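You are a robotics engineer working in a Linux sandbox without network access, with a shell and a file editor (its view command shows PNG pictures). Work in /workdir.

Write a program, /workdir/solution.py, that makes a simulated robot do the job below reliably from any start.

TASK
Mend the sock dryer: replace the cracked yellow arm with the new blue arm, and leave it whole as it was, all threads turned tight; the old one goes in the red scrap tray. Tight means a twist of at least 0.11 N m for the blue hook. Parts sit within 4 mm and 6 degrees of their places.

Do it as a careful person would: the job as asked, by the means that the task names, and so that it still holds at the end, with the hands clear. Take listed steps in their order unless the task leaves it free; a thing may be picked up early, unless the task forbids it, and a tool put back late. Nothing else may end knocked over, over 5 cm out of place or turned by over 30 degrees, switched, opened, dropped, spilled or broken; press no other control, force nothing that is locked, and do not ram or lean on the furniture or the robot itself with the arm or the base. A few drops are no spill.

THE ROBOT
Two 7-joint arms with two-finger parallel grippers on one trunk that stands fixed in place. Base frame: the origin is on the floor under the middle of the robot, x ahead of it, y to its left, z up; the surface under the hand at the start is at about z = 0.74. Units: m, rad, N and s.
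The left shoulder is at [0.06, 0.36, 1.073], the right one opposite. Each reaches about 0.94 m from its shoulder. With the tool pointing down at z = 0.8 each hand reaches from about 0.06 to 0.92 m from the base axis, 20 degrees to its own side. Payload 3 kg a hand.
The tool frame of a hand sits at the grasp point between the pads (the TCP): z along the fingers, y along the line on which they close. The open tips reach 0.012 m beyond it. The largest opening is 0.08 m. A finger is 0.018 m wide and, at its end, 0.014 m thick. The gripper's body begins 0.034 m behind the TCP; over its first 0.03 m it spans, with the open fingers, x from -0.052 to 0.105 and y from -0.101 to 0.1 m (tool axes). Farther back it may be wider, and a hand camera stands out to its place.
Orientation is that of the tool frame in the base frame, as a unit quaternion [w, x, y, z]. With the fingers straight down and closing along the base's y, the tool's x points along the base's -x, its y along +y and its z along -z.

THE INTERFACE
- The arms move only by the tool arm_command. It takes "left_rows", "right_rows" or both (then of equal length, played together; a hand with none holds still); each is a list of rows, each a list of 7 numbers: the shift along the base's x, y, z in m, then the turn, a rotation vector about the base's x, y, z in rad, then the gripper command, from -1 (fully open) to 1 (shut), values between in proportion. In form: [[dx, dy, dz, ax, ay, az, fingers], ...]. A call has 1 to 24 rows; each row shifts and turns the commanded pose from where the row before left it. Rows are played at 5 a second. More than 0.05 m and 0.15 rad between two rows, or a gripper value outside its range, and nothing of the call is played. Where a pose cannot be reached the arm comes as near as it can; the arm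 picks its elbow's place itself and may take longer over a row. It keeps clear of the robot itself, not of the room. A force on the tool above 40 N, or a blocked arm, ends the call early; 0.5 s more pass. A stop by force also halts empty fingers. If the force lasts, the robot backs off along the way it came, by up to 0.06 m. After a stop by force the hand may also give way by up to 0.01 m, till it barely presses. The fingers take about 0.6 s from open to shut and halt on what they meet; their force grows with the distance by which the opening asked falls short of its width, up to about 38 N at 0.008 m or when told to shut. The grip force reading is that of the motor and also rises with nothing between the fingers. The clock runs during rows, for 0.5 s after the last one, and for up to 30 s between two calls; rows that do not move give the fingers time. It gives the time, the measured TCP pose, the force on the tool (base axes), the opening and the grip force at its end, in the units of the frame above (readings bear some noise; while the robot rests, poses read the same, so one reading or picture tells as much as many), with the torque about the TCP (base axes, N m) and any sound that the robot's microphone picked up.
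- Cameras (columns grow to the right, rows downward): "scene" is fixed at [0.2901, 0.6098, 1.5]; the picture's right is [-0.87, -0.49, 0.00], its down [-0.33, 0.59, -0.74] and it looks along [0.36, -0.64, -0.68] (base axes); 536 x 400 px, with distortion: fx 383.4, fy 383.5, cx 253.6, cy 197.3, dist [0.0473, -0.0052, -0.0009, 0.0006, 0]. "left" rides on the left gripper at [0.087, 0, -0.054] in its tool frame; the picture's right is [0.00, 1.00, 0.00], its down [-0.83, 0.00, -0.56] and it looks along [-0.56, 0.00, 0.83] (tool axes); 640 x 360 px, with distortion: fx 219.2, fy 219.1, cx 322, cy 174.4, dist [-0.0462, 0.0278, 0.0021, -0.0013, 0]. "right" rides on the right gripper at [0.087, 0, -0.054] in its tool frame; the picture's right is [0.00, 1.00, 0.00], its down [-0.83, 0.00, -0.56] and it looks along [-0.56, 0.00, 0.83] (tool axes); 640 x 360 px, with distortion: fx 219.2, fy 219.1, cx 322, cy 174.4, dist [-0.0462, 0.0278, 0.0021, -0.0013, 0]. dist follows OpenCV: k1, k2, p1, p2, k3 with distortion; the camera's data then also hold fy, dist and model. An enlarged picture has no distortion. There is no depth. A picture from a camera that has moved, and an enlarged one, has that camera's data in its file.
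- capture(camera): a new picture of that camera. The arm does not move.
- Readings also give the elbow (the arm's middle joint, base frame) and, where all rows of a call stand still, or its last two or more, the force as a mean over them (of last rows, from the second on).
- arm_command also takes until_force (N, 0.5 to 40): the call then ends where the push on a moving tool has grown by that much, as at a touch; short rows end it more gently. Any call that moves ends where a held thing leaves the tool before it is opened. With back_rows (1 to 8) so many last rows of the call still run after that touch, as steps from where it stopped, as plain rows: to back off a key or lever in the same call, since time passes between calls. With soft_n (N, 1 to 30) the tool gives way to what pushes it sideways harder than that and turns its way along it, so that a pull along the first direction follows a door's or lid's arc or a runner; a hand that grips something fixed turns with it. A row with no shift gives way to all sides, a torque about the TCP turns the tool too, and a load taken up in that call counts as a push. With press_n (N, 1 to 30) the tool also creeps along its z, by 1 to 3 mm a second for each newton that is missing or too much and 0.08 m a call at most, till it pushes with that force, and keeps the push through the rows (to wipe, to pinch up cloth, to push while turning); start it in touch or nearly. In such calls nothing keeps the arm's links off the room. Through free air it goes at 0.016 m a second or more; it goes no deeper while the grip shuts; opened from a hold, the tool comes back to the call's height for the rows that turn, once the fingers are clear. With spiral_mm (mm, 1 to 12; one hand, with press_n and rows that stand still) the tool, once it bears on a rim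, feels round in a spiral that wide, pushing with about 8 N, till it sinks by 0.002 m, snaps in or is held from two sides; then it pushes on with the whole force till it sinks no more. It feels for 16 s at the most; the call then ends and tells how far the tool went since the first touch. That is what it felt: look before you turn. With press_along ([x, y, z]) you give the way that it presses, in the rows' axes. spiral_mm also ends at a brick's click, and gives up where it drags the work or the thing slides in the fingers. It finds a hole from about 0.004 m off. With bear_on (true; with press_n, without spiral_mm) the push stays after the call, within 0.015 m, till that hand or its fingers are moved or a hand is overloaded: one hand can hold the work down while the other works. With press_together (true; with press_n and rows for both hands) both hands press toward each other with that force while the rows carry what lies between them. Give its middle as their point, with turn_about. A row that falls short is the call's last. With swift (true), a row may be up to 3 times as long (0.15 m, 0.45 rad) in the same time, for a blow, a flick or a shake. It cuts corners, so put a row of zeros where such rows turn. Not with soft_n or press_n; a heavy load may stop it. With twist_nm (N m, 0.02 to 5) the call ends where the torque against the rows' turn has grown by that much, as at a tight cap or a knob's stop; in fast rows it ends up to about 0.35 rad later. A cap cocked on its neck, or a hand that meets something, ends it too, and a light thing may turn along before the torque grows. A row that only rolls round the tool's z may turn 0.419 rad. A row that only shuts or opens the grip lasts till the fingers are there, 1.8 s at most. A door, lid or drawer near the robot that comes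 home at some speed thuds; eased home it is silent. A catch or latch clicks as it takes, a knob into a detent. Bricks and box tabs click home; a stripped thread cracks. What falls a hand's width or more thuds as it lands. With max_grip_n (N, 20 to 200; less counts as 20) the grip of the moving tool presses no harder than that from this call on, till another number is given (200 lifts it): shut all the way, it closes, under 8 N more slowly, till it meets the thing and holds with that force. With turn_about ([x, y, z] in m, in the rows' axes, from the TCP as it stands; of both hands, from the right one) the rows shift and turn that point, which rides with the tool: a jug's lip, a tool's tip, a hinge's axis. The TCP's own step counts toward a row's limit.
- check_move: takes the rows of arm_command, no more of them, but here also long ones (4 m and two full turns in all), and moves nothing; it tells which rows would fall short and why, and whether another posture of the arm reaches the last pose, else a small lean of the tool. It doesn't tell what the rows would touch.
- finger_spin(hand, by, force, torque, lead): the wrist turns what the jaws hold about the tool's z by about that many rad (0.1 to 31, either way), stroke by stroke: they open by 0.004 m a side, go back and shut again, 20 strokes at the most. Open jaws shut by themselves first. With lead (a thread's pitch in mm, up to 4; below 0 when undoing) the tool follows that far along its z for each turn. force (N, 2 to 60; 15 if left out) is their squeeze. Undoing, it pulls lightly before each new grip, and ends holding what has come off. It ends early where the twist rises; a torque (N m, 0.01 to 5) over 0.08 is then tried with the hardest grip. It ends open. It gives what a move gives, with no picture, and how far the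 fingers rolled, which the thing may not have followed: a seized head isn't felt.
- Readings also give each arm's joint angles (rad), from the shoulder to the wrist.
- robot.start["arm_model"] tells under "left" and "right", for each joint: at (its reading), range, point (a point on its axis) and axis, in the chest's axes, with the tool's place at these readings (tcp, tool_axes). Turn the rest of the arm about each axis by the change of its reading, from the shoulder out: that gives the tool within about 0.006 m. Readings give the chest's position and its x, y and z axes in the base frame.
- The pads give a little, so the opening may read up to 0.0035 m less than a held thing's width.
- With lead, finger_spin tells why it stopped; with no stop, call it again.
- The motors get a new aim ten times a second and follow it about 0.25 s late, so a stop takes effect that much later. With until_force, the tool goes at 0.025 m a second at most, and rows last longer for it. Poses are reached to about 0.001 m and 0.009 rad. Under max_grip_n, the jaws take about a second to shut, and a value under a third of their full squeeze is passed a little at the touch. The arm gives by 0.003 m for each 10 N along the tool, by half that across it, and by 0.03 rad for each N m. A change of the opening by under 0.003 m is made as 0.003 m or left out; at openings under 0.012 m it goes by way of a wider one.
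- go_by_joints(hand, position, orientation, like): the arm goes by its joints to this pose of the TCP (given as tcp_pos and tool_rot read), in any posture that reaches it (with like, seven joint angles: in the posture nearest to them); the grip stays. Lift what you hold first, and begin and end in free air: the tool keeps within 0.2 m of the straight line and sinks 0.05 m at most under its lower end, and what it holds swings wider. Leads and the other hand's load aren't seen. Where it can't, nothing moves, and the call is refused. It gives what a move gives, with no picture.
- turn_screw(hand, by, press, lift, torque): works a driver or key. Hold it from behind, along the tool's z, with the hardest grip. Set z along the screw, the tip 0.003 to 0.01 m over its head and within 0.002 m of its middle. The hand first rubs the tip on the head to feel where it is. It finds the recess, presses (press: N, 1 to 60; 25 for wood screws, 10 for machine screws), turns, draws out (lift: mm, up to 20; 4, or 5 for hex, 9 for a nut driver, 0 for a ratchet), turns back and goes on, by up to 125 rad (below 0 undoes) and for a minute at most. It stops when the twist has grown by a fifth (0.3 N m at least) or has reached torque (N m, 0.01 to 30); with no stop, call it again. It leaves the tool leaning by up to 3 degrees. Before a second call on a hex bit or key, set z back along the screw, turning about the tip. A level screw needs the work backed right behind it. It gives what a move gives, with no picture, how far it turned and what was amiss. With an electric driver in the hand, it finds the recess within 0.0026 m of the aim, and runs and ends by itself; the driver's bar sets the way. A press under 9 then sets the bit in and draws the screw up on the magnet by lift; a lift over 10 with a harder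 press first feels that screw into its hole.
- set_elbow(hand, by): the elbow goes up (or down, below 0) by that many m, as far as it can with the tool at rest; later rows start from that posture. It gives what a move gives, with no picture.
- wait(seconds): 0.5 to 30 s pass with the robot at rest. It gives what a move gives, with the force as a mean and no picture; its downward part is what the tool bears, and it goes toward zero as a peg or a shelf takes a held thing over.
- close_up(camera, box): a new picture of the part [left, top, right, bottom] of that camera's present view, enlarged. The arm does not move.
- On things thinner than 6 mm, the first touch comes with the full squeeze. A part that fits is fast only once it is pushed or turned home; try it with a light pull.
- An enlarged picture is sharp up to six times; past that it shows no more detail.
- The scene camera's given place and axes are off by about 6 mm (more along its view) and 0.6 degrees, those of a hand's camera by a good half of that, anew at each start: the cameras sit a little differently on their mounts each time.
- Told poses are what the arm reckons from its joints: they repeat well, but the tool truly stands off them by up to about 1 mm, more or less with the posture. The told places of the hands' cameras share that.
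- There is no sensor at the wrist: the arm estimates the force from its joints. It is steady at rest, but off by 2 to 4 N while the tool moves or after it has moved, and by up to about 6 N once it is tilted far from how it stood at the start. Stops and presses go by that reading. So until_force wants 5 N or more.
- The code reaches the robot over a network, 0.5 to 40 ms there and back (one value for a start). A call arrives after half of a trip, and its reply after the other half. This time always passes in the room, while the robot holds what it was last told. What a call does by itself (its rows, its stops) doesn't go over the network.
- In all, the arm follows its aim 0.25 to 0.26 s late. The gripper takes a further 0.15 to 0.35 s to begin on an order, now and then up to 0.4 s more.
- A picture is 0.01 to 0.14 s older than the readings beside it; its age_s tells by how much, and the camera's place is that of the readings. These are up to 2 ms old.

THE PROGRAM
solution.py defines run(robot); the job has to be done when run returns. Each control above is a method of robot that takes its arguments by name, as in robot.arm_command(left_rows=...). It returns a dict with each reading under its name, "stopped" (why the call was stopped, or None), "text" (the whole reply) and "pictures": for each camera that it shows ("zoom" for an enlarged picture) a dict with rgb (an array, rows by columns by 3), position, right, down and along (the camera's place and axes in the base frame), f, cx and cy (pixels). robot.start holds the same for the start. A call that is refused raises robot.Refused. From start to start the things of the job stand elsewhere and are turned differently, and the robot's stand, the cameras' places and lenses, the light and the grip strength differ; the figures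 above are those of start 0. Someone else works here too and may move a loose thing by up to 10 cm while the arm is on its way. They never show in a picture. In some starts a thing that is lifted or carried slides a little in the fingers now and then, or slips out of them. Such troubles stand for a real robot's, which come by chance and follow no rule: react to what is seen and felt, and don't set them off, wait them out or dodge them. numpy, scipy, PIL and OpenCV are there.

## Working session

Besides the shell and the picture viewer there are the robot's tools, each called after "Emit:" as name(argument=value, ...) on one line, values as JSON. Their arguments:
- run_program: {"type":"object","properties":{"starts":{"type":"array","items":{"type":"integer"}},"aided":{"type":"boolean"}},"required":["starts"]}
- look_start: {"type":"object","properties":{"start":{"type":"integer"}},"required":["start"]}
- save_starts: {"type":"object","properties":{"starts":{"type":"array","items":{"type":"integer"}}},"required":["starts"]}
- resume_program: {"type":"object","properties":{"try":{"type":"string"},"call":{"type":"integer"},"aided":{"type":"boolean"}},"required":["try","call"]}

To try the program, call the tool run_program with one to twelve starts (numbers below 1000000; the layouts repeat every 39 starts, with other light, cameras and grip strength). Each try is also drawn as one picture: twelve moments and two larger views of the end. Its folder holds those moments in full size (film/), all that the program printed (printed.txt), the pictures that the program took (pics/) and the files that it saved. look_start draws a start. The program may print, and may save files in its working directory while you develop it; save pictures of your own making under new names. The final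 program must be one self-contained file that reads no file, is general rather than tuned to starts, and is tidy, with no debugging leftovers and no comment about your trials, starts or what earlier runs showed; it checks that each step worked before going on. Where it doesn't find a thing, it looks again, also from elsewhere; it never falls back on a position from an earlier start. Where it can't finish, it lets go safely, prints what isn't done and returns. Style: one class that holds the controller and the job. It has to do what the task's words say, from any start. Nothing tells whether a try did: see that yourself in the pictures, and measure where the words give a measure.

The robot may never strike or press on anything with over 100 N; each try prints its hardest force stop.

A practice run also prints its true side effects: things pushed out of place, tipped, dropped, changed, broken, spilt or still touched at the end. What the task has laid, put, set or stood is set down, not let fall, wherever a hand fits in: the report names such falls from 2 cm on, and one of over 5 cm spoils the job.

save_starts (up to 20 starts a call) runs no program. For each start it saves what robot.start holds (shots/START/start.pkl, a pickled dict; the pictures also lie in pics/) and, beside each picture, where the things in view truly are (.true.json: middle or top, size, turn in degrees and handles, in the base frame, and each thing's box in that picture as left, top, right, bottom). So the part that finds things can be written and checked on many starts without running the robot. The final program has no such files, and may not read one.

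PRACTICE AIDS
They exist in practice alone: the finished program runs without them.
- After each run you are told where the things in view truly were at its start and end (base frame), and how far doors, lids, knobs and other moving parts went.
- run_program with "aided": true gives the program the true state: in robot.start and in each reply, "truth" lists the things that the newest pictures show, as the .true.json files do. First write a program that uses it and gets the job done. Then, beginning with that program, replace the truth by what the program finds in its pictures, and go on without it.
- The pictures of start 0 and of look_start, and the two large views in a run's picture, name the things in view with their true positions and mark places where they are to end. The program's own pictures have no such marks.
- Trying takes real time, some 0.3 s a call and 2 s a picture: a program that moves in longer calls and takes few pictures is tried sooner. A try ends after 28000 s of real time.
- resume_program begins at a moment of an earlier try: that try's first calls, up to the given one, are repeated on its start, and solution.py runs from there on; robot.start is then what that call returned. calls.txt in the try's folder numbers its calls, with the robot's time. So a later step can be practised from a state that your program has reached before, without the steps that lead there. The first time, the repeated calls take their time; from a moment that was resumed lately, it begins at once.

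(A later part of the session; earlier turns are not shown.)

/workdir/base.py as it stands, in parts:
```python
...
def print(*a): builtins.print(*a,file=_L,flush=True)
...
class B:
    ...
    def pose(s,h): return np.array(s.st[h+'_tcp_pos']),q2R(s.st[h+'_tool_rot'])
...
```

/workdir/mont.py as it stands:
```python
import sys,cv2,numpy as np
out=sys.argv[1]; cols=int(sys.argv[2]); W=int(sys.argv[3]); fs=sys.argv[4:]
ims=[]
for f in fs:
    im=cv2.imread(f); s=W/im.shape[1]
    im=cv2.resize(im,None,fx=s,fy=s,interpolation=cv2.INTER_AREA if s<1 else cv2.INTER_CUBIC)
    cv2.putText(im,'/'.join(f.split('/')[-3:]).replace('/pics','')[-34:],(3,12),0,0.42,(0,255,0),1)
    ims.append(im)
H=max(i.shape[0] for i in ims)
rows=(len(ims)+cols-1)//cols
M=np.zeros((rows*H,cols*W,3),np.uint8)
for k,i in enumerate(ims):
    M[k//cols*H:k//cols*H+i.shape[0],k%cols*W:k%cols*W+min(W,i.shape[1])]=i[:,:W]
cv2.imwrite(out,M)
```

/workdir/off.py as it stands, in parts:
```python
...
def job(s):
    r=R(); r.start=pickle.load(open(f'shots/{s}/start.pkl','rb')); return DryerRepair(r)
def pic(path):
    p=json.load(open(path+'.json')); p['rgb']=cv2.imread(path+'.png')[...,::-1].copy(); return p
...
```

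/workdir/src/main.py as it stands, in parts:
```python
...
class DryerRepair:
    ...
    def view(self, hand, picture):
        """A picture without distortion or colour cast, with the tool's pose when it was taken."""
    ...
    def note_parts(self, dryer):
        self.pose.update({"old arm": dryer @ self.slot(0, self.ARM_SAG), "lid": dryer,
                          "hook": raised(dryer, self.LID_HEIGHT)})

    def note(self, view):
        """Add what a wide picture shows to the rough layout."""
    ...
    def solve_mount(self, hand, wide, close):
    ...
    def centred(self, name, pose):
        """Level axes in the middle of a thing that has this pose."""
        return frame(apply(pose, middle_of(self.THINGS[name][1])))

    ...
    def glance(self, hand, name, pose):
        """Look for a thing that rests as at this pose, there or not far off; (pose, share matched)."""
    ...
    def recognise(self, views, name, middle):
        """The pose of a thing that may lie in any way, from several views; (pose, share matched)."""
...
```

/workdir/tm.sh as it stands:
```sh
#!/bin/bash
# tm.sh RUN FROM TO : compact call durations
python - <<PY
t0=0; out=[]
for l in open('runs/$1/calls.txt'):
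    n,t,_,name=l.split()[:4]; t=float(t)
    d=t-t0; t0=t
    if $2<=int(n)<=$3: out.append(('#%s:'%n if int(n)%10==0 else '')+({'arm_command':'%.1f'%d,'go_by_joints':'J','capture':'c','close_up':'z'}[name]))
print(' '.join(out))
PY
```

Emit:
run_program(starts=[152,153,154,155,156,157,158,159,160,161,162,163])

```text
start 152: the program ran to its end; ended at 788 s after 530 calls; force stops 0; side effects: none; picture: runs/075_start152/film.png
truly, at the start (base frame, m): blue arm middle [0.78, -0.045, 0.785], turned -90.0 degrees; blue arm middle [0.862, 0.003, 0.785], turned -30.0 degrees; blue arm middle [0.862, 0.097, 0.785], turned 30.0 degrees; blue arm middle [0.78, 0.144, 0.785], turned 90.0 degrees; blue arm middle [0.773, -0.28, 0.797], turned 0.0 degrees; blue arm middle [0.698, 0.003, 0.785], turned -150.0 degrees; hub lid middle [0.78, 0.05, 0.83], turned -90.0 degrees; blue hook middle [0.78, 0.05, 0.882], turned -90.0 degrees; cracked yellow arm middle [0.698, 0.097, 0.785], turned 150.0 degrees; scrap tray top [0.78, 0.39, 0.744], turned -90.0 degrees
truly, at the end (base frame, m): blue arm middle [0.78, -0.045, 0.785], turned -90.0 degrees; blue arm middle [0.862, 0.003, 0.785], turned -30.0 degrees; blue arm middle [0.862, 0.097, 0.785], turned 30.0 degrees; blue arm middle [0.78, 0.144, 0.785], turned 90.0 degrees; blue arm middle [0.698, 0.097, 0.785], turned 150.0 degrees; blue arm middle [0.698, 0.003, 0.785], turned -150.0 degrees; hub lid middle [0.78, 0.049, 0.83], turned -94.0 degrees; blue hook middle [0.78, 0.05, 0.882], turned -89.0 degrees; cracked yellow arm middle [0.77, 0.355, 0.749], turned 176.0 degrees; scrap tray top [0.78, 0.39, 0.744], turned -90.0 degrees
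Trouble: the fingers missed the new arm.
Trouble: the fingers missed the new arm.
Trouble: the fingers missed the new arm.
Trouble: the fingers missed the new arm.
Trouble: the fingers missed the new arm.
Trouble: the fingers missed the new arm.
Trouble: the lid is not where it was.
The hook bore a twist of 0.44 N m.
The arm is replaced and the old one is in the tray. The hook is tight, 1.0 degrees askew.
The dryer is mended.

start 153: the program ran to its end; ended at 613 s after 406 calls; force stops 0; side effects: none; picture: runs/075_start153/film.png
truly, at the start (base frame, m): blue arm middle [0.68, -0.195, 0.785], turned -90.0 degrees; blue arm middle [0.762, -0.147, 0.785], turned -30.0 degrees; blue arm middle [0.762, -0.053, 0.785], turned 30.0 degrees; blue arm middle [0.68, -0.005, 0.785], turned 90.0 degrees; blue arm middle [0.673, -0.43, 0.797], turned 0.0 degrees; blue arm middle [0.598, -0.147, 0.785], turned -150.0 degrees; hub lid middle [0.68, -0.1, 0.83], turned -90.0 degrees; blue hook middle [0.68, -0.1, 0.882], turned -90.0 degrees; cracked yellow arm middle [0.598, -0.053, 0.785], turned 150.0 degrees; scrap tray top [0.68, 0.24, 0.744], turned -90.0 degrees
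truly, at the end (base frame, m): blue arm middle [0.68, -0.195, 0.785], turned -90.0 degrees; blue arm middle [0.762, -0.147, 0.785], turned -30.0 degrees; blue arm middle [0.762, -0.053, 0.785], turned 30.0 degrees; blue arm middle [0.68, -0.005, 0.785], turned 90.0 degrees; blue arm middle [0.598, -0.053, 0.785], turned 150.0 degrees; blue arm middle [0.598, -0.147, 0.785], turned -150.0 degrees; hub lid middle [0.68, -0.1, 0.83], turned -89.0 degrees; blue hook middle [0.68, -0.1, 0.882], turned -89.0 degrees; cracked yellow arm middle [0.675, 0.212, 0.749], turned 177.0 degrees; scrap tray top [0.68, 0.24, 0.744], turned -90.0 degrees
The hook bore a twist of 0.47 N m.
The arm is replaced and the old one is in the tray. The hook is tight, 1.3 degrees askew.
The dryer is mended.

start 154: the program ran to its end; ended at 610 s after 399 calls; force stops 0; side effects: none; picture: runs/075_start154/film.png
truly, at the start (base frame, m): blue arm middle [0.68, -0.145, 0.785], turned -90.0 degrees; blue arm middle [0.762, -0.097, 0.785], turned -30.0 degrees; blue arm middle [0.762, -0.003, 0.785], turned 30.0 degrees; blue arm middle [0.68, 0.044, 0.785], turned 90.0 degrees; blue arm middle [0.673, -0.38, 0.797], turned 0.0 degrees; blue arm middle [0.598, -0.097, 0.785], turned -150.0 degrees; hub lid middle [0.68, -0.05, 0.83], turned -90.0 degrees; blue hook middle [0.68, -0.05, 0.882], turned -90.0 degrees; cracked yellow arm middle [0.598, -0.003, 0.785], turned 150.0 degrees; scrap tray top [0.68, 0.29, 0.744], turned -90.0 degrees
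truly, at the end (base frame, m): blue arm middle [0.68, -0.145, 0.785], turned -90.0 degrees; blue arm middle [0.762, -0.098, 0.785], turned -30.0 degrees; blue arm middle [0.762, -0.003, 0.785], turned 30.0 degrees; blue arm middle [0.68, 0.044, 0.785], turned 90.0 degrees; blue arm middle [0.598, -0.003, 0.785], turned 150.0 degrees; blue arm middle [0.598, -0.097, 0.785], turned -150.0 degrees; hub lid middle [0.68, -0.051, 0.83], turned -91.0 degrees; blue hook middle [0.68, -0.05, 0.882], turned -90.0 degrees; cracked yellow arm middle [0.672, 0.259, 0.749], turned 176.0 degrees; scrap tray top [0.68, 0.29, 0.744], turned -90.0 degrees
The hook bore a twist of 0.60 N m.
The arm is replaced and the old one is in the tray. The hook is tight, 0.7 degrees askew.
The dryer is mended.

start 155: the program ran to its end; ended at 656 s after 409 calls; force stops 0; side effects: none; picture: runs/075_start155/film.png
truly, at the start (base frame, m): blue arm middle [0.68, -0.245, 0.785], turned -90.0 degrees; blue arm middle [0.762, -0.197, 0.785], turned -30.0 degrees; blue arm middle [0.762, -0.103, 0.785], turned 30.0 degrees; blue arm middle [0.68, -0.055, 0.785], turned 90.0 degrees; blue arm middle [0.673, -0.48, 0.797], turned 0.0 degrees; blue arm middle [0.598, -0.197, 0.785], turned -150.0 degrees; hub lid middle [0.68, -0.15, 0.83], turned -90.0 degrees; blue hook middle [0.68, -0.15, 0.882], turned -90.0 degrees; cracked yellow arm middle [0.598, -0.103, 0.785], turned 150.0 degrees; scrap tray top [0.68, 0.19, 0.744], turned -90.0 degrees
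truly, at the end (base frame, m): blue arm middle [0.68, -0.245, 0.785], turned -90.0 degrees; blue arm middle [0.762, -0.197, 0.785], turned -30.0 degrees; blue arm middle [0.762, -0.103, 0.785], turned 30.0 degrees; blue arm middle [0.68, -0.055, 0.785], turned 90.0 degrees; blue arm middle [0.598, -0.102, 0.785], turned 150.0 degrees; blue arm middle [0.598, -0.197, 0.785], turned -150.0 degrees; hub lid middle [0.68, -0.15, 0.83], turned -86.0 degrees; blue hook middle [0.68, -0.15, 0.882], turned -89.0 degrees; cracked yellow arm middle [0.68, 0.158, 0.749], turned 177.0 degrees; scrap tray top [0.68, 0.19, 0.744], turned -90.0 degrees
Trouble: the lid slipped out of the left hand.
The hook bore a twist of 0.39 N m.
The arm is replaced and the old one is in the tray. The hook is tight, 0.9 degrees askew.
The dryer is mended.

start 156: the program ran to its end; ended at 600 s after 374 calls; force stops 0; side effects: none; picture: runs/075_start156/film.png
truly, at the start (base frame, m): blue arm middle [0.68, -0.145, 0.785], turned -90.0 degrees; blue arm middle [0.762, -0.097, 0.785], turned -30.0 degrees; blue arm middle [0.762, -0.003, 0.785], turned 30.0 degrees; blue arm middle [0.68, 0.044, 0.785], turned 90.0 degrees; blue arm middle [0.673, -0.38, 0.797], turned 0.0 degrees; blue arm middle [0.598, -0.097, 0.785], turned -150.0 degrees; hub lid middle [0.68, -0.05, 0.83], turned -90.0 degrees; blue hook middle [0.68, -0.05, 0.882], turned -90.0 degrees; cracked yellow arm middle [0.598, -0.003, 0.785], turned 150.0 degrees; scrap tray top [0.68, 0.29, 0.744], turned -90.0 degrees
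truly, at the end (base frame, m): blue arm middle [0.68, -0.145, 0.785], turned -90.0 degrees; blue arm middle [0.762, -0.097, 0.785], turned -30.0 degrees; blue arm middle [0.762, -0.003, 0.785], turned 30.0 degrees; blue arm middle [0.68, 0.044, 0.785], turned 90.0 degrees; blue arm middle [0.598, -0.003, 0.785], turned 150.0 degrees; blue arm middle [0.598, -0.097, 0.785], turned -150.0 degrees; hub lid middle [0.68, -0.05, 0.83], turned -90.0 degrees; blue hook middle [0.68, -0.05, 0.882], turned -93.0 degrees; cracked yellow arm middle [0.676, 0.262, 0.749], turned 176.0 degrees; scrap tray top [0.68, 0.29, 0.744], turned -90.0 degrees
The hook bore a twist of 0.37 N m.
The arm is replaced and the old one is in the tray. The hook is tight, 3.3 degrees askew.
The dryer is mended.

start 157: the program ran to its end; ended at 625 s after 405 calls; force stops 0; side effects: none; picture: runs/075_start157/film.png
truly, at the start (base frame, m): blue arm middle [0.68, -0.145, 0.785], turned -90.0 degrees; blue arm middle [0.762, -0.097, 0.785], turned -30.0 degrees; blue arm middle [0.762, -0.003, 0.785], turned 30.0 degrees; blue arm middle [0.68, 0.044, 0.785], turned 90.0 degrees; blue arm middle [0.673, -0.38, 0.797], turned 0.0 degrees; blue arm middle [0.598, -0.097, 0.785], turned -150.0 degrees; hub lid middle [0.68, -0.05, 0.83], turned -90.0 degrees; blue hook middle [0.68, -0.05, 0.882], turned -90.0 degrees; cracked yellow arm middle [0.598, -0.003, 0.785], turned 150.0 degrees; scrap tray top [0.68, 0.29, 0.744], turned -90.0 degrees; red scrap tray middle [0.68, 0.29, 0.755], turned -90.0 degrees
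truly, at the end (base frame, m): blue arm middle [0.68, -0.145, 0.785], turned -90.0 degrees; blue arm middle [0.762, -0.098, 0.785], turned -30.0 degrees; blue arm middle [0.762, -0.003, 0.785], turned 30.0 degrees; blue arm middle [0.68, 0.044, 0.785], turned 90.0 degrees; blue arm middle [0.598, -0.003, 0.785], turned 150.0 degrees; blue arm middle [0.598, -0.098, 0.785], turned -150.0 degrees; hub lid middle [0.68, -0.05, 0.83], turned -95.0 degrees; blue hook middle [0.68, -0.05, 0.882], turned -89.0 degrees; cracked yellow arm middle [0.676, 0.256, 0.749], turned 179.0 degrees; scrap tray top [0.68, 0.29, 0.744], turned -90.0 degrees
The hook bore a twist of 0.30 N m.
The arm is replaced and the old one is in the tray. The hook is tight, 1.0 degrees askew.
The dryer is mended.

start 158: the program ran to its end; ended at 585 s after 381 calls; force stops 0; side effects: none; picture: runs/075_start158/film.png
truly, at the start (base frame, m): blue arm middle [0.73, -0.195, 0.785], turned -90.0 degrees; blue arm middle [0.812, -0.147, 0.785], turned -30.0 degrees; blue arm middle [0.812, -0.053, 0.785], turned 30.0 degrees; blue arm middle [0.73, -0.005, 0.785], turned 90.0 degrees; blue arm middle [0.723, -0.43, 0.797], turned 0.0 degrees; blue arm middle [0.648, -0.147, 0.785], turned -150.0 degrees; hub lid middle [0.73, -0.1, 0.83], turned -90.0 degrees; blue hook middle [0.73, -0.1, 0.882], turned -90.0 degrees; cracked yellow arm middle [0.648, -0.053, 0.785], turned 150.0 degrees; scrap tray top [0.73, 0.24, 0.744], turned -90.0 degrees; red scrap tray middle [0.73, 0.24, 0.755], turned -90.0 degrees
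truly, at the end (base frame, m): blue arm middle [0.73, -0.195, 0.785], turned -90.0 degrees; blue arm middle [0.812, -0.147, 0.785], turned -30.0 degrees; blue arm middle [0.812, -0.053, 0.785], turned 30.0 degrees; blue arm middle [0.73, -0.005, 0.785], turned 90.0 degrees; blue arm middle [0.648, -0.053, 0.785], turned 150.0 degrees; blue arm middle [0.648, -0.147, 0.785], turned -150.0 degrees; hub lid middle [0.73, -0.1, 0.83], turned -88.0 degrees; blue hook middle [0.73, -0.1, 0.882], turned -91.0 degrees; cracked yellow arm middle [0.725, 0.209, 0.749], turned 178.0 degrees; scrap tray top [0.73, 0.24, 0.744], turned -90.0 degrees
The hook bore a twist of 0.49 N m.
The arm is replaced and the old one is in the tray. The hook is tight, 1.4 degrees askew.
The dryer is mended.

start 159: the program ran to its end; ended at 606 s after 386 calls; force stops 0; side effects: none; picture: runs/075_start159/film.png
truly, at the start (base frame, m): blue arm middle [0.68, -0.145, 0.785], turned -90.0 degrees; blue arm middle [0.762, -0.097, 0.785], turned -30.0 degrees; blue arm middle [0.762, -0.003, 0.785], turned 30.0 degrees; blue arm middle [0.68, 0.045, 0.785], turned 90.0 degrees; blue arm middle [0.673, -0.38, 0.797], turned 0.0 degrees; blue arm middle [0.598, -0.097, 0.785], turned -150.0 degrees; hub lid middle [0.68, -0.05, 0.83], turned -90.0 degrees; blue hook middle [0.68, -0.05, 0.882], turned -90.0 degrees; cracked yellow arm middle [0.598, -0.003, 0.785], turned 150.0 degrees; scrap tray top [0.68, 0.29, 0.744], turned -90.0 degrees
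truly, at the end (base frame, m): blue arm middle [0.68, -0.145, 0.785], turned -90.0 degrees; blue arm middle [0.762, -0.097, 0.785], turned -30.0 degrees; blue arm middle [0.762, -0.003, 0.785], turned 30.0 degrees; blue arm middle [0.68, 0.045, 0.785], turned 90.0 degrees; blue arm middle [0.598, -0.002, 0.785], turned 150.0 degrees; blue arm middle [0.598, -0.097, 0.785], turned -150.0 degrees; hub lid middle [0.68, -0.051, 0.83], turned -91.0 degrees; blue hook middle [0.68, -0.05, 0.882], turned -93.0 degrees; cracked yellow arm middle [0.673, 0.264, 0.749], turned 178.0 degrees; scrap tray top [0.68, 0.29, 0.744], turned -90.0 degrees
The hook bore a twist of 0.56 N m.
The arm is replaced and the old one is in the tray. The hook is tight, 2.8 degrees askew.
The dryer is mended.

start 160: the program ran to its end; ended at 923 s after 582 calls; force stops 0; side effects: none; picture: runs/075_start160/film.png
truly, at the start (base frame, m): blue arm middle [0.68, -0.145, 0.785], turned -90.0 degrees; blue arm middle [0.762, -0.097, 0.785], turned -30.0 degrees; blue arm middle [0.762, -0.003, 0.785], turned 30.0 degrees; blue arm middle [0.68, 0.044, 0.785], turned 90.0 degrees; blue arm middle [0.673, -0.38, 0.797], turned 0.0 degrees; blue arm middle [0.598, -0.097, 0.785], turned -150.0 degrees; hub lid middle [0.68, -0.05, 0.83], turned -90.0 degrees; blue hook middle [0.68, -0.05, 0.882], turned -90.0 degrees; cracked yellow arm middle [0.598, -0.003, 0.785], turned 150.0 degrees; scrap tray top [0.68, 0.29, 0.744], turned -90.0 degrees; red scrap tray middle [0.68, 0.29, 0.755], turned -90.0 degrees
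truly, at the end (base frame, m): blue arm middle [0.68, -0.145, 0.785], turned -90.0 degrees; blue arm middle [0.762, -0.097, 0.785], turned -30.0 degrees; blue arm middle [0.762, -0.003, 0.785], turned 30.0 degrees; blue arm middle [0.68, 0.044, 0.785], turned 90.0 degrees; blue arm middle [0.598, -0.003, 0.785], turned 150.0 degrees; blue arm middle [0.598, -0.098, 0.785], turned -150.0 degrees; hub lid middle [0.68, -0.051, 0.83], turned -91.0 degrees; blue hook middle [0.68, -0.05, 0.882], turned -87.0 degrees; cracked yellow arm middle [0.682, 0.291, 0.749], turned 0.0 degrees; scrap tray top [0.68, 0.29, 0.744], turned -90.0 degrees
Trouble: the hook slipped out of the right hand.
Trouble: the hook did not go into its seat.
The hook bore a twist of 0.25 N m.
The arm is replaced and the old one is in the tray. The hook is tight, 2.8 degrees askew.
The dryer is mended.

start 161: the program ran to its end; ended at 608 s after 384 calls; force stops 0; side effects: none; picture: runs/075_start161/film.png
truly, at the start (base frame, m): blue arm middle [0.73, -0.095, 0.785], turned -90.0 degrees; blue arm middle [0.812, -0.047, 0.785], turned -30.0 degrees; blue arm middle [0.812, 0.047, 0.785], turned 30.0 degrees; blue arm middle [0.73, 0.095, 0.785], turned 90.0 degrees; blue arm middle [0.723, -0.33, 0.797], turned 0.0 degrees; blue arm middle [0.648, -0.047, 0.785], turned -150.0 degrees; hub lid middle [0.73, 0.0, 0.83], turned -90.0 degrees; blue hook middle [0.73, 0.0, 0.882], turned -90.0 degrees; cracked yellow arm middle [0.648, 0.047, 0.785], turned 150.0 degrees; scrap tray top [0.73, 0.34, 0.744], turned -90.0 degrees
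truly, at the end (base frame, m): blue arm middle [0.73, -0.095, 0.785], turned -90.0 degrees; blue arm middle [0.812, -0.047, 0.785], turned -30.0 degrees; blue arm middle [0.812, 0.047, 0.785], turned 30.0 degrees; blue arm middle [0.73, 0.095, 0.785], turned 90.0 degrees; blue arm middle [0.648, 0.048, 0.785], turned 150.0 degrees; blue arm middle [0.648, -0.047, 0.785], turned -150.0 degrees; hub lid middle [0.731, -0.001, 0.83], turned -90.0 degrees; blue hook middle [0.73, 0.0, 0.882], turned -91.0 degrees; cracked yellow arm middle [0.723, 0.307, 0.749], turned 178.0 degrees; scrap tray top [0.73, 0.34, 0.744], turned -90.0 degrees
The hook bore a twist of 0.34 N m.
The arm is replaced and the old one is in the tray. The hook is tight, 1.1 degrees askew.
The dryer is mended.

start 162: the program ran to its end; ended at 608 s after 412 calls; force stops 0; side effects: none; picture: runs/075_start162/film.png
truly, at the start (base frame, m): blue arm middle [0.78, -0.195, 0.785], turned -90.0 degrees; blue arm middle [0.862, -0.147, 0.785], turned -30.0 degrees; blue arm middle [0.862, -0.053, 0.785], turned 30.0 degrees; blue arm middle [0.78, -0.006, 0.785], turned 90.0 degrees; blue arm middle [0.773, -0.43, 0.797], turned 0.0 degrees; blue arm middle [0.698, -0.147, 0.785], turned -150.0 degrees; hub lid middle [0.78, -0.1, 0.83], turned -90.0 degrees; blue hook middle [0.78, -0.1, 0.882], turned -90.0 degrees; cracked yellow arm middle [0.698, -0.053, 0.785], turned 150.0 degrees; scrap tray top [0.78, 0.24, 0.744], turned -90.0 degrees
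truly, at the end (base frame, m): blue arm middle [0.78, -0.195, 0.785], turned -90.0 degrees; blue arm middle [0.862, -0.147, 0.785], turned -30.0 degrees; blue arm middle [0.862, -0.053, 0.785], turned 30.0 degrees; blue arm middle [0.78, -0.006, 0.785], turned 90.0 degrees; blue arm middle [0.698, -0.052, 0.785], turned 150.0 degrees; blue arm middle [0.698, -0.147, 0.785], turned -150.0 degrees; hub lid middle [0.779, -0.101, 0.83], turned -94.0 degrees; blue hook middle [0.78, -0.1, 0.882], turned -90.0 degrees; cracked yellow arm middle [0.775, 0.212, 0.749], turned 180.0 degrees; scrap tray top [0.78, 0.239, 0.744], turned -90.0 degrees
The hook bore a twist of 0.40 N m.
The arm is replaced and the old one is in the tray. The hook is tight, 0.1 degrees askew.
The dryer is mended.

start 163: the program ran to its end; ended at 693 s after 438 calls; force stops 0; side effects: none; picture: runs/075_start163/film.png
truly, at the start (base frame, m): blue arm middle [0.68, -0.045, 0.785], turned -90.0 degrees; blue arm middle [0.762, 0.003, 0.785], turned -30.0 degrees; blue arm middle [0.762, 0.097, 0.785], turned 30.0 degrees; blue arm middle [0.68, 0.144, 0.785], turned 90.0 degrees; blue arm middle [0.673, -0.28, 0.797], turned 0.0 degrees; blue arm middle [0.598, 0.003, 0.785], turned -150.0 degrees; hub lid middle [0.68, 0.05, 0.83], turned -90.0 degrees; blue hook middle [0.68, 0.05, 0.882], turned -90.0 degrees; cracked yellow arm middle [0.598, 0.097, 0.785], turned 150.0 degrees; scrap tray top [0.68, 0.39, 0.744], turned -90.0 degrees
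truly, at the end (base frame, m): blue arm middle [0.68, -0.045, 0.785], turned -90.0 degrees; blue arm middle [0.762, 0.003, 0.785], turned -30.0 degrees; blue arm middle [0.762, 0.097, 0.785], turned 30.0 degrees; blue arm middle [0.68, 0.144, 0.785], turned 90.0 degrees; blue arm middle [0.598, 0.098, 0.785], turned 150.0 degrees; blue arm middle [0.598, 0.003, 0.785], turned -150.0 degrees; hub lid middle [0.681, 0.049, 0.83], turned -81.0 degrees; blue hook middle [0.68, 0.05, 0.882], turned -87.0 degrees; cracked yellow arm middle [0.673, 0.359, 0.749], turned -180.0 degrees; scrap tray top [0.68, 0.39, 0.744], turned -90.0 degrees
Trouble: the lid slipped out of the left hand.
Trouble: the hook slipped out of the right hand.
The hook bore a twist of 0.38 N m.
The arm is replaced and the old one is in the tray. The hook is tight, 1.5 degrees askew.
The dryer is mended.
```

```bash
cd /workdir; ./tm.sh 075_start152 165 345; ls runs/075_start152/pics | grep png | sed 's/.png//' | tr '\n' ' '
```

```text
z 0.8 0.7 0.7 0.8 #170:0.7 0.7 2.5 1.5 1.6 3.3 5.4 0.7 z c #180:1.6 0.7 2.9 1.2 1.3 1.5 5.0 2.0 1.5 0.9 #190:c 1.0 c 2.4 c J J c 1.5 1.5 #200:0.9 z 0.9 0.7 0.8 0.7 0.7 0.8 2.5 1.5 #210:1.1 1.6 1.5 0.9 1.5 c 1.4 1.5 0.9 z #220:0.9 0.7 0.7 2.6 1.5 1.1 1.5 1.6 1.7 0.9 #230:2.4 c 2.3 c 2.4 c 8.2 2.8 0.9 z #240:0.8 0.7 0.7 0.8 0.7 0.7 2.5 1.5 1.2 1.3 #250:1.5 1.0 1.5 c 1.4 1.6 0.9 z 0.8 0.7 #260:0.7 0.7 0.7 0.8 2.5 1.5 1.2 1.3 1.5 1.7 #270:1.5 J c 2.4 c 2.3 c 7.8 2.7 0.9 #280:z 0.8 0.7 0.7 2.7 1.5 1.2 1.3 1.5 0.9 #290:1.5 c 1.4 1.5 0.9 z 0.7 2.5 1.6 1.1 #300:1.3 1.5 1.8 1.5 J c 2.4 c 2.3 c #310:7.7 J 1.5 z 0.9 0.7 0.8 0.7 2.5 1.5 #320:1.6 3.3 5.6 2.5 0.9 z z 0.8 z 0.7 #330:3.0 z 2.1 0.8 z 0.8 z 0.8 0.7 0.7 #340:0.7 2.9 z 5.3 3.5 0.9
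000_left 000_right 000_scene 005_right 006_zoom 010_right 011_zoom 014_right 015_zoom 020_left 021_zoom 025_left 026_zoom 030_left 031_zoom 033_left 035_zoom 036_zoom 041_zoom 139_zoom 140_left 141_zoom 142_left 152_left 154_zoom 155_zoom 157_left 175_zoom 176_left 186_left 189_left 191_left 195_zoom 210_zoom 211_left 223_left 225_left 227_left 230_right 235_zoom 249_right 254_zoom 267_right 269_right 271_right 275_zoom 290_right 294_zoom 310_right 312_right 315_right 319_zoom 331_right 335_zoom 345_right 348_right 350_right 354_zoom 367_zoom 368_zoom 370_zoom 373_zoom 376_zoom 378_zoom 385_zoom 399_left 400_zoom 402_left 406_zoom 409_left 413_zoom 427_zoom 429_zoom 442_left 443_zoom 445_left 448_zoom 449_zoom 453_zoom 467_zoom 469_zoom 576_left 578_zoom 579_zoom 580_zoom 
```

View /workdir/runs/075_start152/film.png

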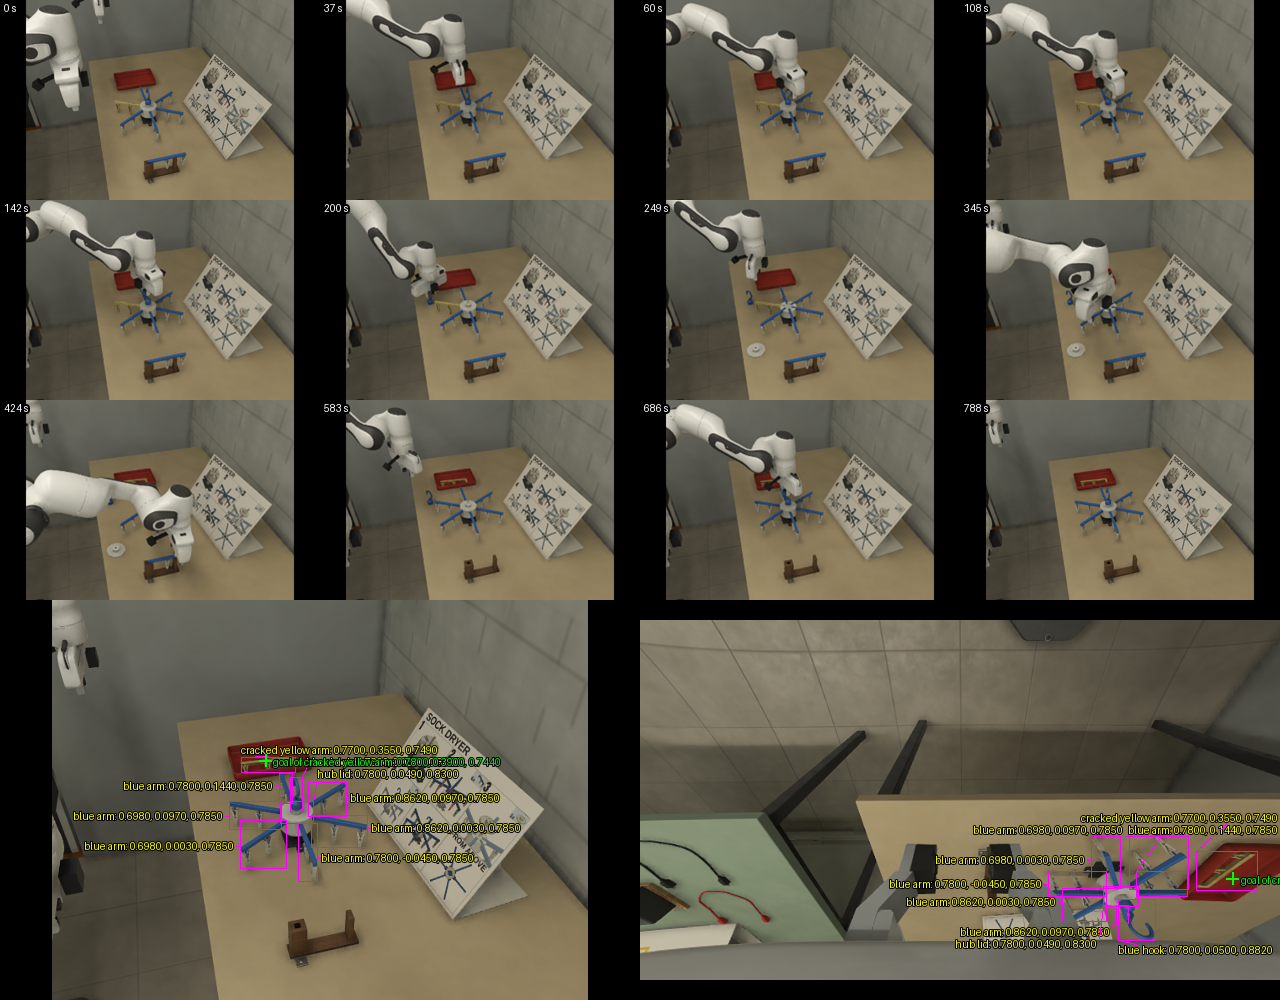

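```bash
cd /workdir && P=runs/075_start152/pics; python mont.py /tmp/m.png 4 400 $P/000_right.png $P/230_right.png $P/235_zoom.png $P/249_right.png $P/267_right.png $P/269_right.png $P/271_right.png $P/275_zoom.png $P/345_right.png $P/348_right.png $P/350_right.png $P/354_zoom.png; sed -n 606,744p src/main.py
```

```text
        return moved(x), shares.mean()

    def from_above(self, view, image, height, corner, cells, cell):
        """An image redrawn as a map of the level plane at the given height."""
        xs, ys = np.meshgrid(corner[0] + cell * np.arange(cells), corner[1] + cell * np.arange(cells))
        points = apply(inv(self.camera(view)), np.dstack([xs, ys, np.full(xs.shape, height)]))
        flat = np.float32(self.pixels(view, points))
        return cv2.remap(np.float32(image), flat[..., 0], flat[..., 1], cv2.INTER_LINEAR) * (points[..., 2] > 0.02)

    def match(self, view, image, pieces, poses, middle, radius):
        """Slide each level pose of a model over the table; (score, pose) for each, the best first."""
        cell = 0.002 if radius < 0.3 else 0.003
        eye = self.camera(view)[:3, 3]
        centre = middle_of(pieces)
        half = int(norm(np.vstack(pieces) - centre, axis=1).max() * 1.5 / cell) + 8
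        cells = 2 * (half + int(radius / cell)) + 1
        corner = middle[:2] - cell * (cells // 2)
        maps, found = {}, []
        for pose in poses:
            pose = frame(np.r_[middle[:2] - apply(pose, centre)[:2], 0]) @ pose
            height = round(apply(pose, centre)[2], 3)
            if height not in maps:
                maps[height] = np.float32(self.from_above(view, image, height, corner, cells, cell))
            shape = np.zeros((2 * half + 1,) * 2, np.uint8)
            for piece in pieces:
                rays = apply(pose, piece) - eye
                flat = (eye[:2] + rays[:, :2] * (height - eye[2]) / rays[:, 2:] - middle[:2]) / cell + half
                cv2.fillConvexPoly(shape, cv2.convexHull((flat * 8).round().astype(np.int32)), 1, shift=3)
            rim = cv2.dilate(shape, np.ones((11, 11), np.uint8)) - cv2.dilate(shape, np.ones((3, 3), np.uint8))
            template = np.float32(shape / max(shape.sum(), 1) - rim / max(rim.sum(), 1))
            _, score, _, at = cv2.minMaxLoc(cv2.matchTemplate(maps[height], template, cv2.TM_CCORR))
            found.append((score, frame(np.r_[cell * (np.array(at) + half - cells // 2), 0]) @ pose))
        return sorted(found, key=lambda item: -item[0])

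    # ------------------------------------------------------------------ what stands where

    def slot(self, number=0, sag=0.0):
        """Pose of the arm in one of the six slots, in the dryer's frame."""
        return (frame(turn=(0, 0, number * np.pi / 3)) @ frame((0.03, 0, 0), (0, sag, 0))
                @ frame((self.SLOT_START - 0.03, 0, 0)))

    def sound_arms(self, pieces, sag=ARM_SAG):
        """These pieces of each of the five sound arms, in the dryer's frame."""
        return [apply(self.slot(number, sag), piece) for number in range(1, 6) for piece in pieces]

    def solids(self, hand, but=()):
        """Convex pieces of all that is known to stand on the table, save the things named."""
        pieces = [apply(self.dryer[hand], piece)
                  for piece in [self.HUB, self.STUD] + self.sound_arms([self.BAR] + self.PEGS)]
        if self.rack is not None:
            pieces += [apply(self.rack, piece) for piece in self.RACK]
        for name, pose in self.pose.items():
            if name not in but:
                pieces += [apply(pose, piece) for piece in self.THINGS[name][1] + self.THINGS[name][2]]
        return pieces

    def lookalikes(self, hand, name):
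        """Pieces near which a thing's outline cannot be told from the rest."""
        colour = self.THINGS[name][0]
        own = {"blue": self.sound_arms([self.BAR]), "grey": [self.HUB - (0, 0, 0.004)] + self.sound_arms(self.PEGS)}
        pieces = [apply(self.dryer[hand], piece) for piece in own.get(colour, [])]
        for other, pose in self.everything().items():
            if other != name and (self.THINGS[other][0] == colour or self.holder(other)):
                pieces += [apply(pose, piece) for piece in self.THINGS[other][1]]
        return pieces

    @staticmethod
    def is_match(name, share):
        """Whether enough of a thing's outline was matched; yellow stands out least from the table."""
        return share > (0.45 if name == "old arm" else 0.55)

    def spot(self, view, name, rests, middle, radius, pieces=None):
        """Search a picture for a thing in any of the given resting poses; (pose, share matched)."""
        colour = self.THINGS[name][0]
        pieces = pieces or self.THINGS[name][1]
        others = self.lookalikes(view["hand"], name)
        taken = cv2.dilate(self.shadow(view, self.in_the_way(view, others)), np.ones((5, 5), np.uint8))
        image = self.mask(view, colour) * (view["seen"] & ~taken)
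        period = {"lid": 0.1, "tray": np.pi}.get(name, 2 * np.pi)
        poses = [frame((0, 0, self.table), (0, 0, yaw)) @ rest
                 for rest in rests for yaw in np.arange(0, period, np.pi / 24)]
        centre = middle_of(pieces)
        found = self.match(view, image, pieces, poses, middle, radius)
        if found[0][0] < 0.15:
            return None, 0.0
        found = self.match(view, image, pieces, poses, apply(found[0][1], centre), 0.04)
        fits = [self.refine([view], pieces, colour, pose, (0.01, 0.01, 0.001, 0.01, 0.01, 0.15),
                            frame(apply(pose, centre)), others) for _, pose in found[:3]]
        return max(fits, key=lambda item: item[1])

    def find_dryer(self, view):
        """The dryer's pose from its star of arms, or None."""
        spokes = [apply(self.slot(number), box((0.03, 0.157), (-0.005, 0.005), (-0.01, 0))) for number in range(6)]
        eye = self.camera(view)
        ahead = eye[:3, 3] + eye[:3, 2] * (self.table - eye[2, 3]) / eye[2, 2]
        poses = [frame((0, 0, self.table + self.HUB_HEIGHT), (0, 0, yaw)) for yaw in np.radians(range(0, 60, 4))]
        blue, yellow = self.mask(view, "blue") * view["seen"], self.mask(view, "yellow") * view["seen"]
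        score, pose = self.match(view, np.maximum(blue, yellow), spokes, poses, ahead, 0.55)[0]
        if score < 0.25:
            return None
        pose = self.match(view, np.maximum(blue, yellow), spokes, poses, pose[:3, 3], 0.03)[0][1]
        odd = [(yellow - blue)[self.shadow(view, [apply(inv(eye) @ pose, spoke)]) > 0] for spoke in spokes]
        odd = [values.mean() if values.size else -1 for values in odd]
        return pose @ frame(turn=(0, 0, np.argmax(odd) * np.pi / 3)) if max(odd) > 0.15 else None

    def find_spare(self, view):
        """The pose of the new arm on its rack, or None; the rack's block marks the tenon's end."""
        pose, share = self.spot(view, "new arm", [frame((0, 0, self.RACK_HEIGHT))],
                                self.dryer[view["hand"]][:3, 3], 0.6, [self.BAR])
        if share < 0.5:
            return None
        poses = [pose, pose @ frame((0.157, 0, 0), (0, 0, np.pi))]
        brown = [self.mask(view, "brown")[self.shadow(view, [apply(inv(self.camera(view)) @ pose, self.RACK[0])]) > 0]
                 for pose in poses]
        brown = [values.mean() if values.size else 0 for values in brown]
        return poses[np.argmax(brown)] if max(brown) > 0.35 and np.ptp(brown) > 0.15 else None

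    def note_parts(self, dryer):
        self.pose.update({"old arm": dryer @ self.slot(0, self.ARM_SAG), "lid": dryer,
                          "hook": raised(dryer, self.LID_HEIGHT)})

    def note(self, view):
        """Add what a wide picture shows to the rough layout."""
        if not self.dryer:
            pose = self.find_dryer(view)
            if pose is None:
                return
            self.dryer = dict.fromkeys(self.SIDE, pose)
            self.map_corner = pose[:2, 3] - self.CELL * (self.CELLS // 2)
            self.note_parts(pose)
        if self.rack is None:
            self.rack = self.find_spare(view)
            if self.rack is not None:
                self.pose["new arm"] = self.rack
        if "tray" not in self.pose:
            pose, share = self.spot(view, "tray", [np.eye(4)], self.dryer[view["hand"]][:3, 3], 0.6)
            if share > 0.5:
                self.pose["tray"] = pose
```

View /tmp/m.png

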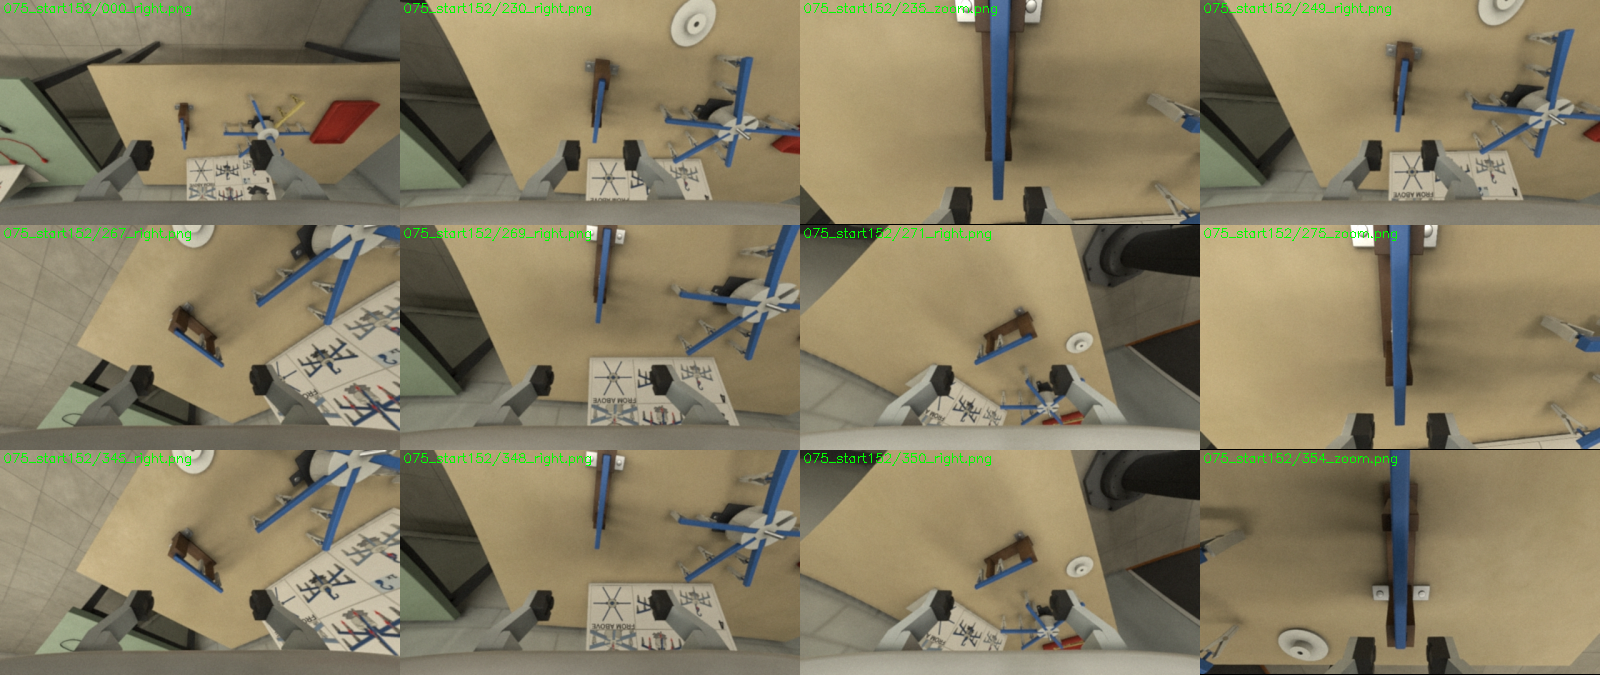

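Emit:
save_starts(starts=[152])

```text
shots/152: start.pkl, pics/000_scene.true.json, pics/000_right.true.json, pics/000_left.true.json
```

```bash
cd /workdir && cat > /tmp/o152.py <<'E'
from off import *
j=job(152); D='runs/075_start152/pics/'
for h in ('right','left'):
    j.note(j.view(h,j.robot.start['pictures'][h])); print(h,'rack',P(j.rack))
for h,ws,zs in (('right',(5,10,14),(6,11,15)),('left',(20,25,30),(21,26,31))):
    ops=(0.08,0.055,0.035)
    wide=[dict(j.view(h,pic(D+f'{n:03d}_{h}')),opening=o) for n,o in zip(ws,ops)]
    close=[dict(j.view(h,pic(D+f'{n:03d}_zoom')),opening=o) for n,o in zip(zs,ops)]
    print(j.solve_mount(h,wide,close),P(j.dryer[h])); j.note_parts(j.dryer[h])
if __name__=='__main__':
  print('true ~ [694.5 -280 832 | 0]')
  for n in (235,254,275,294,319,335,354):
    p=pic(D+f'{n}_zoom'); print(n,np.round(p['position'],3),np.round(p['right'],2))
  for n,o in ((230,.035),(249,.032)):
    v=dict(j.view('right',pic(D+f'{n}_right')),opening=o); j.look=lambda *a: v
    g,s=j.glance('right','new arm',j.pose['new arm']); print(n,P(g),s); j.pose['new arm']=g
  for ns in ((267,269,271),(310,312,315),(345,348,350)):
    views=[dict(j.view('right',pic(D+f'{n}_right')),opening=.08) for n in ns]
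    p,s=j.recognise(views,'new arm',j.centred('new arm',g)[:3,3]); print(ns,P(p),s)
E
./py /tmp/o152.py; python - <<'E'
import cv2,numpy as np
P='/workdir/runs/075_start152/pics/'
a=cv2.imread(P+'000_right.png')[150:250,245:345]; b=cv2.imread(P+'000_left.png')
cv2.imwrite('/tmp/z.png',np.hstack([cv2.resize(a,(360,360),interpolation=cv2.INTER_CUBIC),b]))
E
```

```text
right rack [658.8 -278.2 832.0 | 0.1 0.0 -0.0]
left rack [658.8 -278.2 832.0 | 0.1 0.0 -0.0]
True [780.0 49.0 820.8 | 150.0 0.0 0.0]
True [779.6 49.6 820.2 | 150.2 -0.0 -0.0]
true ~ [694.5 -280 832 | 0]
235 [ 0.712 -0.282  0.926] [-0.  1. -0.]
254 [ 0.716 -0.282  0.928] [-0.  1. -0.]
275 [ 0.714 -0.286  0.927] [-0.    1.    0.05]
294 [ 0.716 -0.285  0.928] [-0.    1.    0.05]
319 [ 0.714 -0.286  0.926] [0.   1.   0.05]
335 [ 0.717 -0.286  0.926] [-0.    1.    0.05]
354 [ 0.835 -0.282  0.925] [-0.   -1.   -0.01]
230 [850.8 -280.9 831.9 | -179.9 -0.1 -0.1] 0.9
249 [854.0 -281.3 831.9 | 179.9 -0.1 -0.1] 0.9107142857142857
(267, 269, 271) [851.5 -280.9 830.2 | -179.9 -0.7 -2.8] 0.8914653784219002
(310, 312, 315) [852.2 -280.8 829.6 | -179.8 -0.8 -0.6] 0.8935400516795866
(345, 348, 350) [850.6 -280.7 830.0 | -179.9 -0.4 2.6] 0.8689820609094702
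```

View /tmp/z.png

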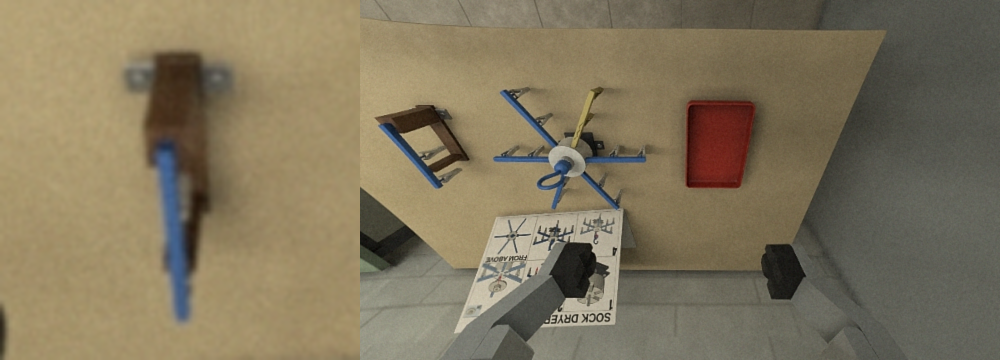

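Emit:
save_starts(starts=[1000,1001,1002,1003,1004,1005,1006,1007,1008,1009,1010,1011,1012,1013,1014,1015,1016,1017,1018,1019])

```text
shots/1000: start.pkl, pics/000_scene.true.json, pics/000_right.true.json, pics/000_left.true.json
shots/1001: start.pkl, pics/000_scene.true.json, pics/000_right.true.json, pics/000_left.true.json
shots/1002: start.pkl, pics/000_scene.true.json, pics/000_right.true.json, pics/000_left.true.json
shots/1003: start.pkl, pics/000_scene.true.json, pics/000_right.true.json, pics/000_left.true.json
shots/1004: start.pkl, pics/000_scene.true.json, pics/000_right.true.json, pics/000_left.true.json
shots/1005: start.pkl, pics/000_scene.true.json, pics/000_right.true.json, pics/000_left.true.json
shots/1006: start.pkl, pics/000_scene.true.json, pics/000_right.true.json, pics/000_left.true.json
shots/1007: start.pkl, pics/000_scene.true.json, pics/000_right.true.json, pics/000_left.true.json
shots/1008: start.pkl, pics/000_scene.true.json, pics/000_right.true.json, pics/000_left.true.json
shots/1009: start.pkl, pics/000_scene.true.json, pics/000_right.true.json, pics/000_left.true.json
shots/1010: start.pkl, pics/000_scene.true.json, pics/000_right.true.json, pics/000_left.true.json
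shots/1011: start.pkl, pics/000_scene.true.json, pics/000_right.true.json, pics/000_left.true.json
shots/1012: start.pkl, pics/000_scene.true.json, pics/000_right.true.json, pics/000_left.true.json
shots/1013: start.pkl, pics/000_scene.true.json, pics/000_right.true.json, pics/000_left.true.json
shots/1014: start.pkl, pics/000_scene.true.json, pics/000_right.true.json, pics/000_left.true.json
shots/1015: start.pkl, pics/000_scene.true.json, pics/000_right.true.json, pics/000_left.true.json
shots/1016: start.pkl, pics/000_scene.true.json, pics/000_right.true.json, pics/000_left.true.json
shots/1017: start.pkl, pics/000_scene.true.json, pics/000_right.true.json, pics/000_left.true.json
shots/1018: start.pkl, pics/000_scene.true.json, pics/000_right.true.json, pics/000_left.true.json
shots/1019: start.pkl, pics/000_scene.true.json, pics/000_right.true.json, pics/000_left.true.json
```

Emit:
save_starts(starts=[1020,1021,1022,1023,1024,1025,1026,1027,1028,1029,1030,1031,1032,1033,1034,1035,1036,1037,1038,1039])

```text
shots/1020: start.pkl, pics/000_scene.true.json, pics/000_right.true.json, pics/000_left.true.json
shots/1021: start.pkl, pics/000_scene.true.json, pics/000_right.true.json, pics/000_left.true.json
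shots/1022: start.pkl, pics/000_scene.true.json, pics/000_right.true.json, pics/000_left.true.json
shots/1023: start.pkl, pics/000_scene.true.json, pics/000_right.true.json, pics/000_left.true.json
shots/1024: start.pkl, pics/000_scene.true.json, pics/000_right.true.json, pics/000_left.true.json
shots/1025: start.pkl, pics/000_scene.true.json, pics/000_right.true.json, pics/000_left.true.json
shots/1026: start.pkl, pics/000_scene.true.json, pics/000_right.true.json, pics/000_left.true.json
shots/1027: start.pkl, pics/000_scene.true.json, pics/000_right.true.json, pics/000_left.true.json
shots/1028: start.pkl, pics/000_scene.true.json, pics/000_right.true.json, pics/000_left.true.json
shots/1029: start.pkl, pics/000_scene.true.json, pics/000_right.true.json, pics/000_left.true.json
shots/1030: start.pkl, pics/000_scene.true.json, pics/000_right.true.json, pics/000_left.true.json
shots/1031: start.pkl, pics/000_scene.true.json, pics/000_right.true.json, pics/000_left.true.json
shots/1032: start.pkl, pics/000_scene.true.json, pics/000_right.true.json, pics/000_left.true.json
shots/1033: start.pkl, pics/000_scene.true.json, pics/000_right.true.json, pics/000_left.true.json
shots/1034: start.pkl, pics/000_scene.true.json, pics/000_right.true.json, pics/000_left.true.json
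shots/1035: start.pkl, pics/000_scene.true.json, pics/000_right.true.json, pics/000_left.true.json
shots/1036: start.pkl, pics/000_scene.true.json, pics/000_right.true.json, pics/000_left.true.json
shots/1037: start.pkl, pics/000_scene.true.json, pics/000_right.true.json, pics/000_left.true.json
shots/1038: start.pkl, pics/000_scene.true.json, pics/000_right.true.json, pics/000_left.true.json
shots/1039: start.pkl, pics/000_scene.true.json, pics/000_right.true.json, pics/000_left.true.json
```

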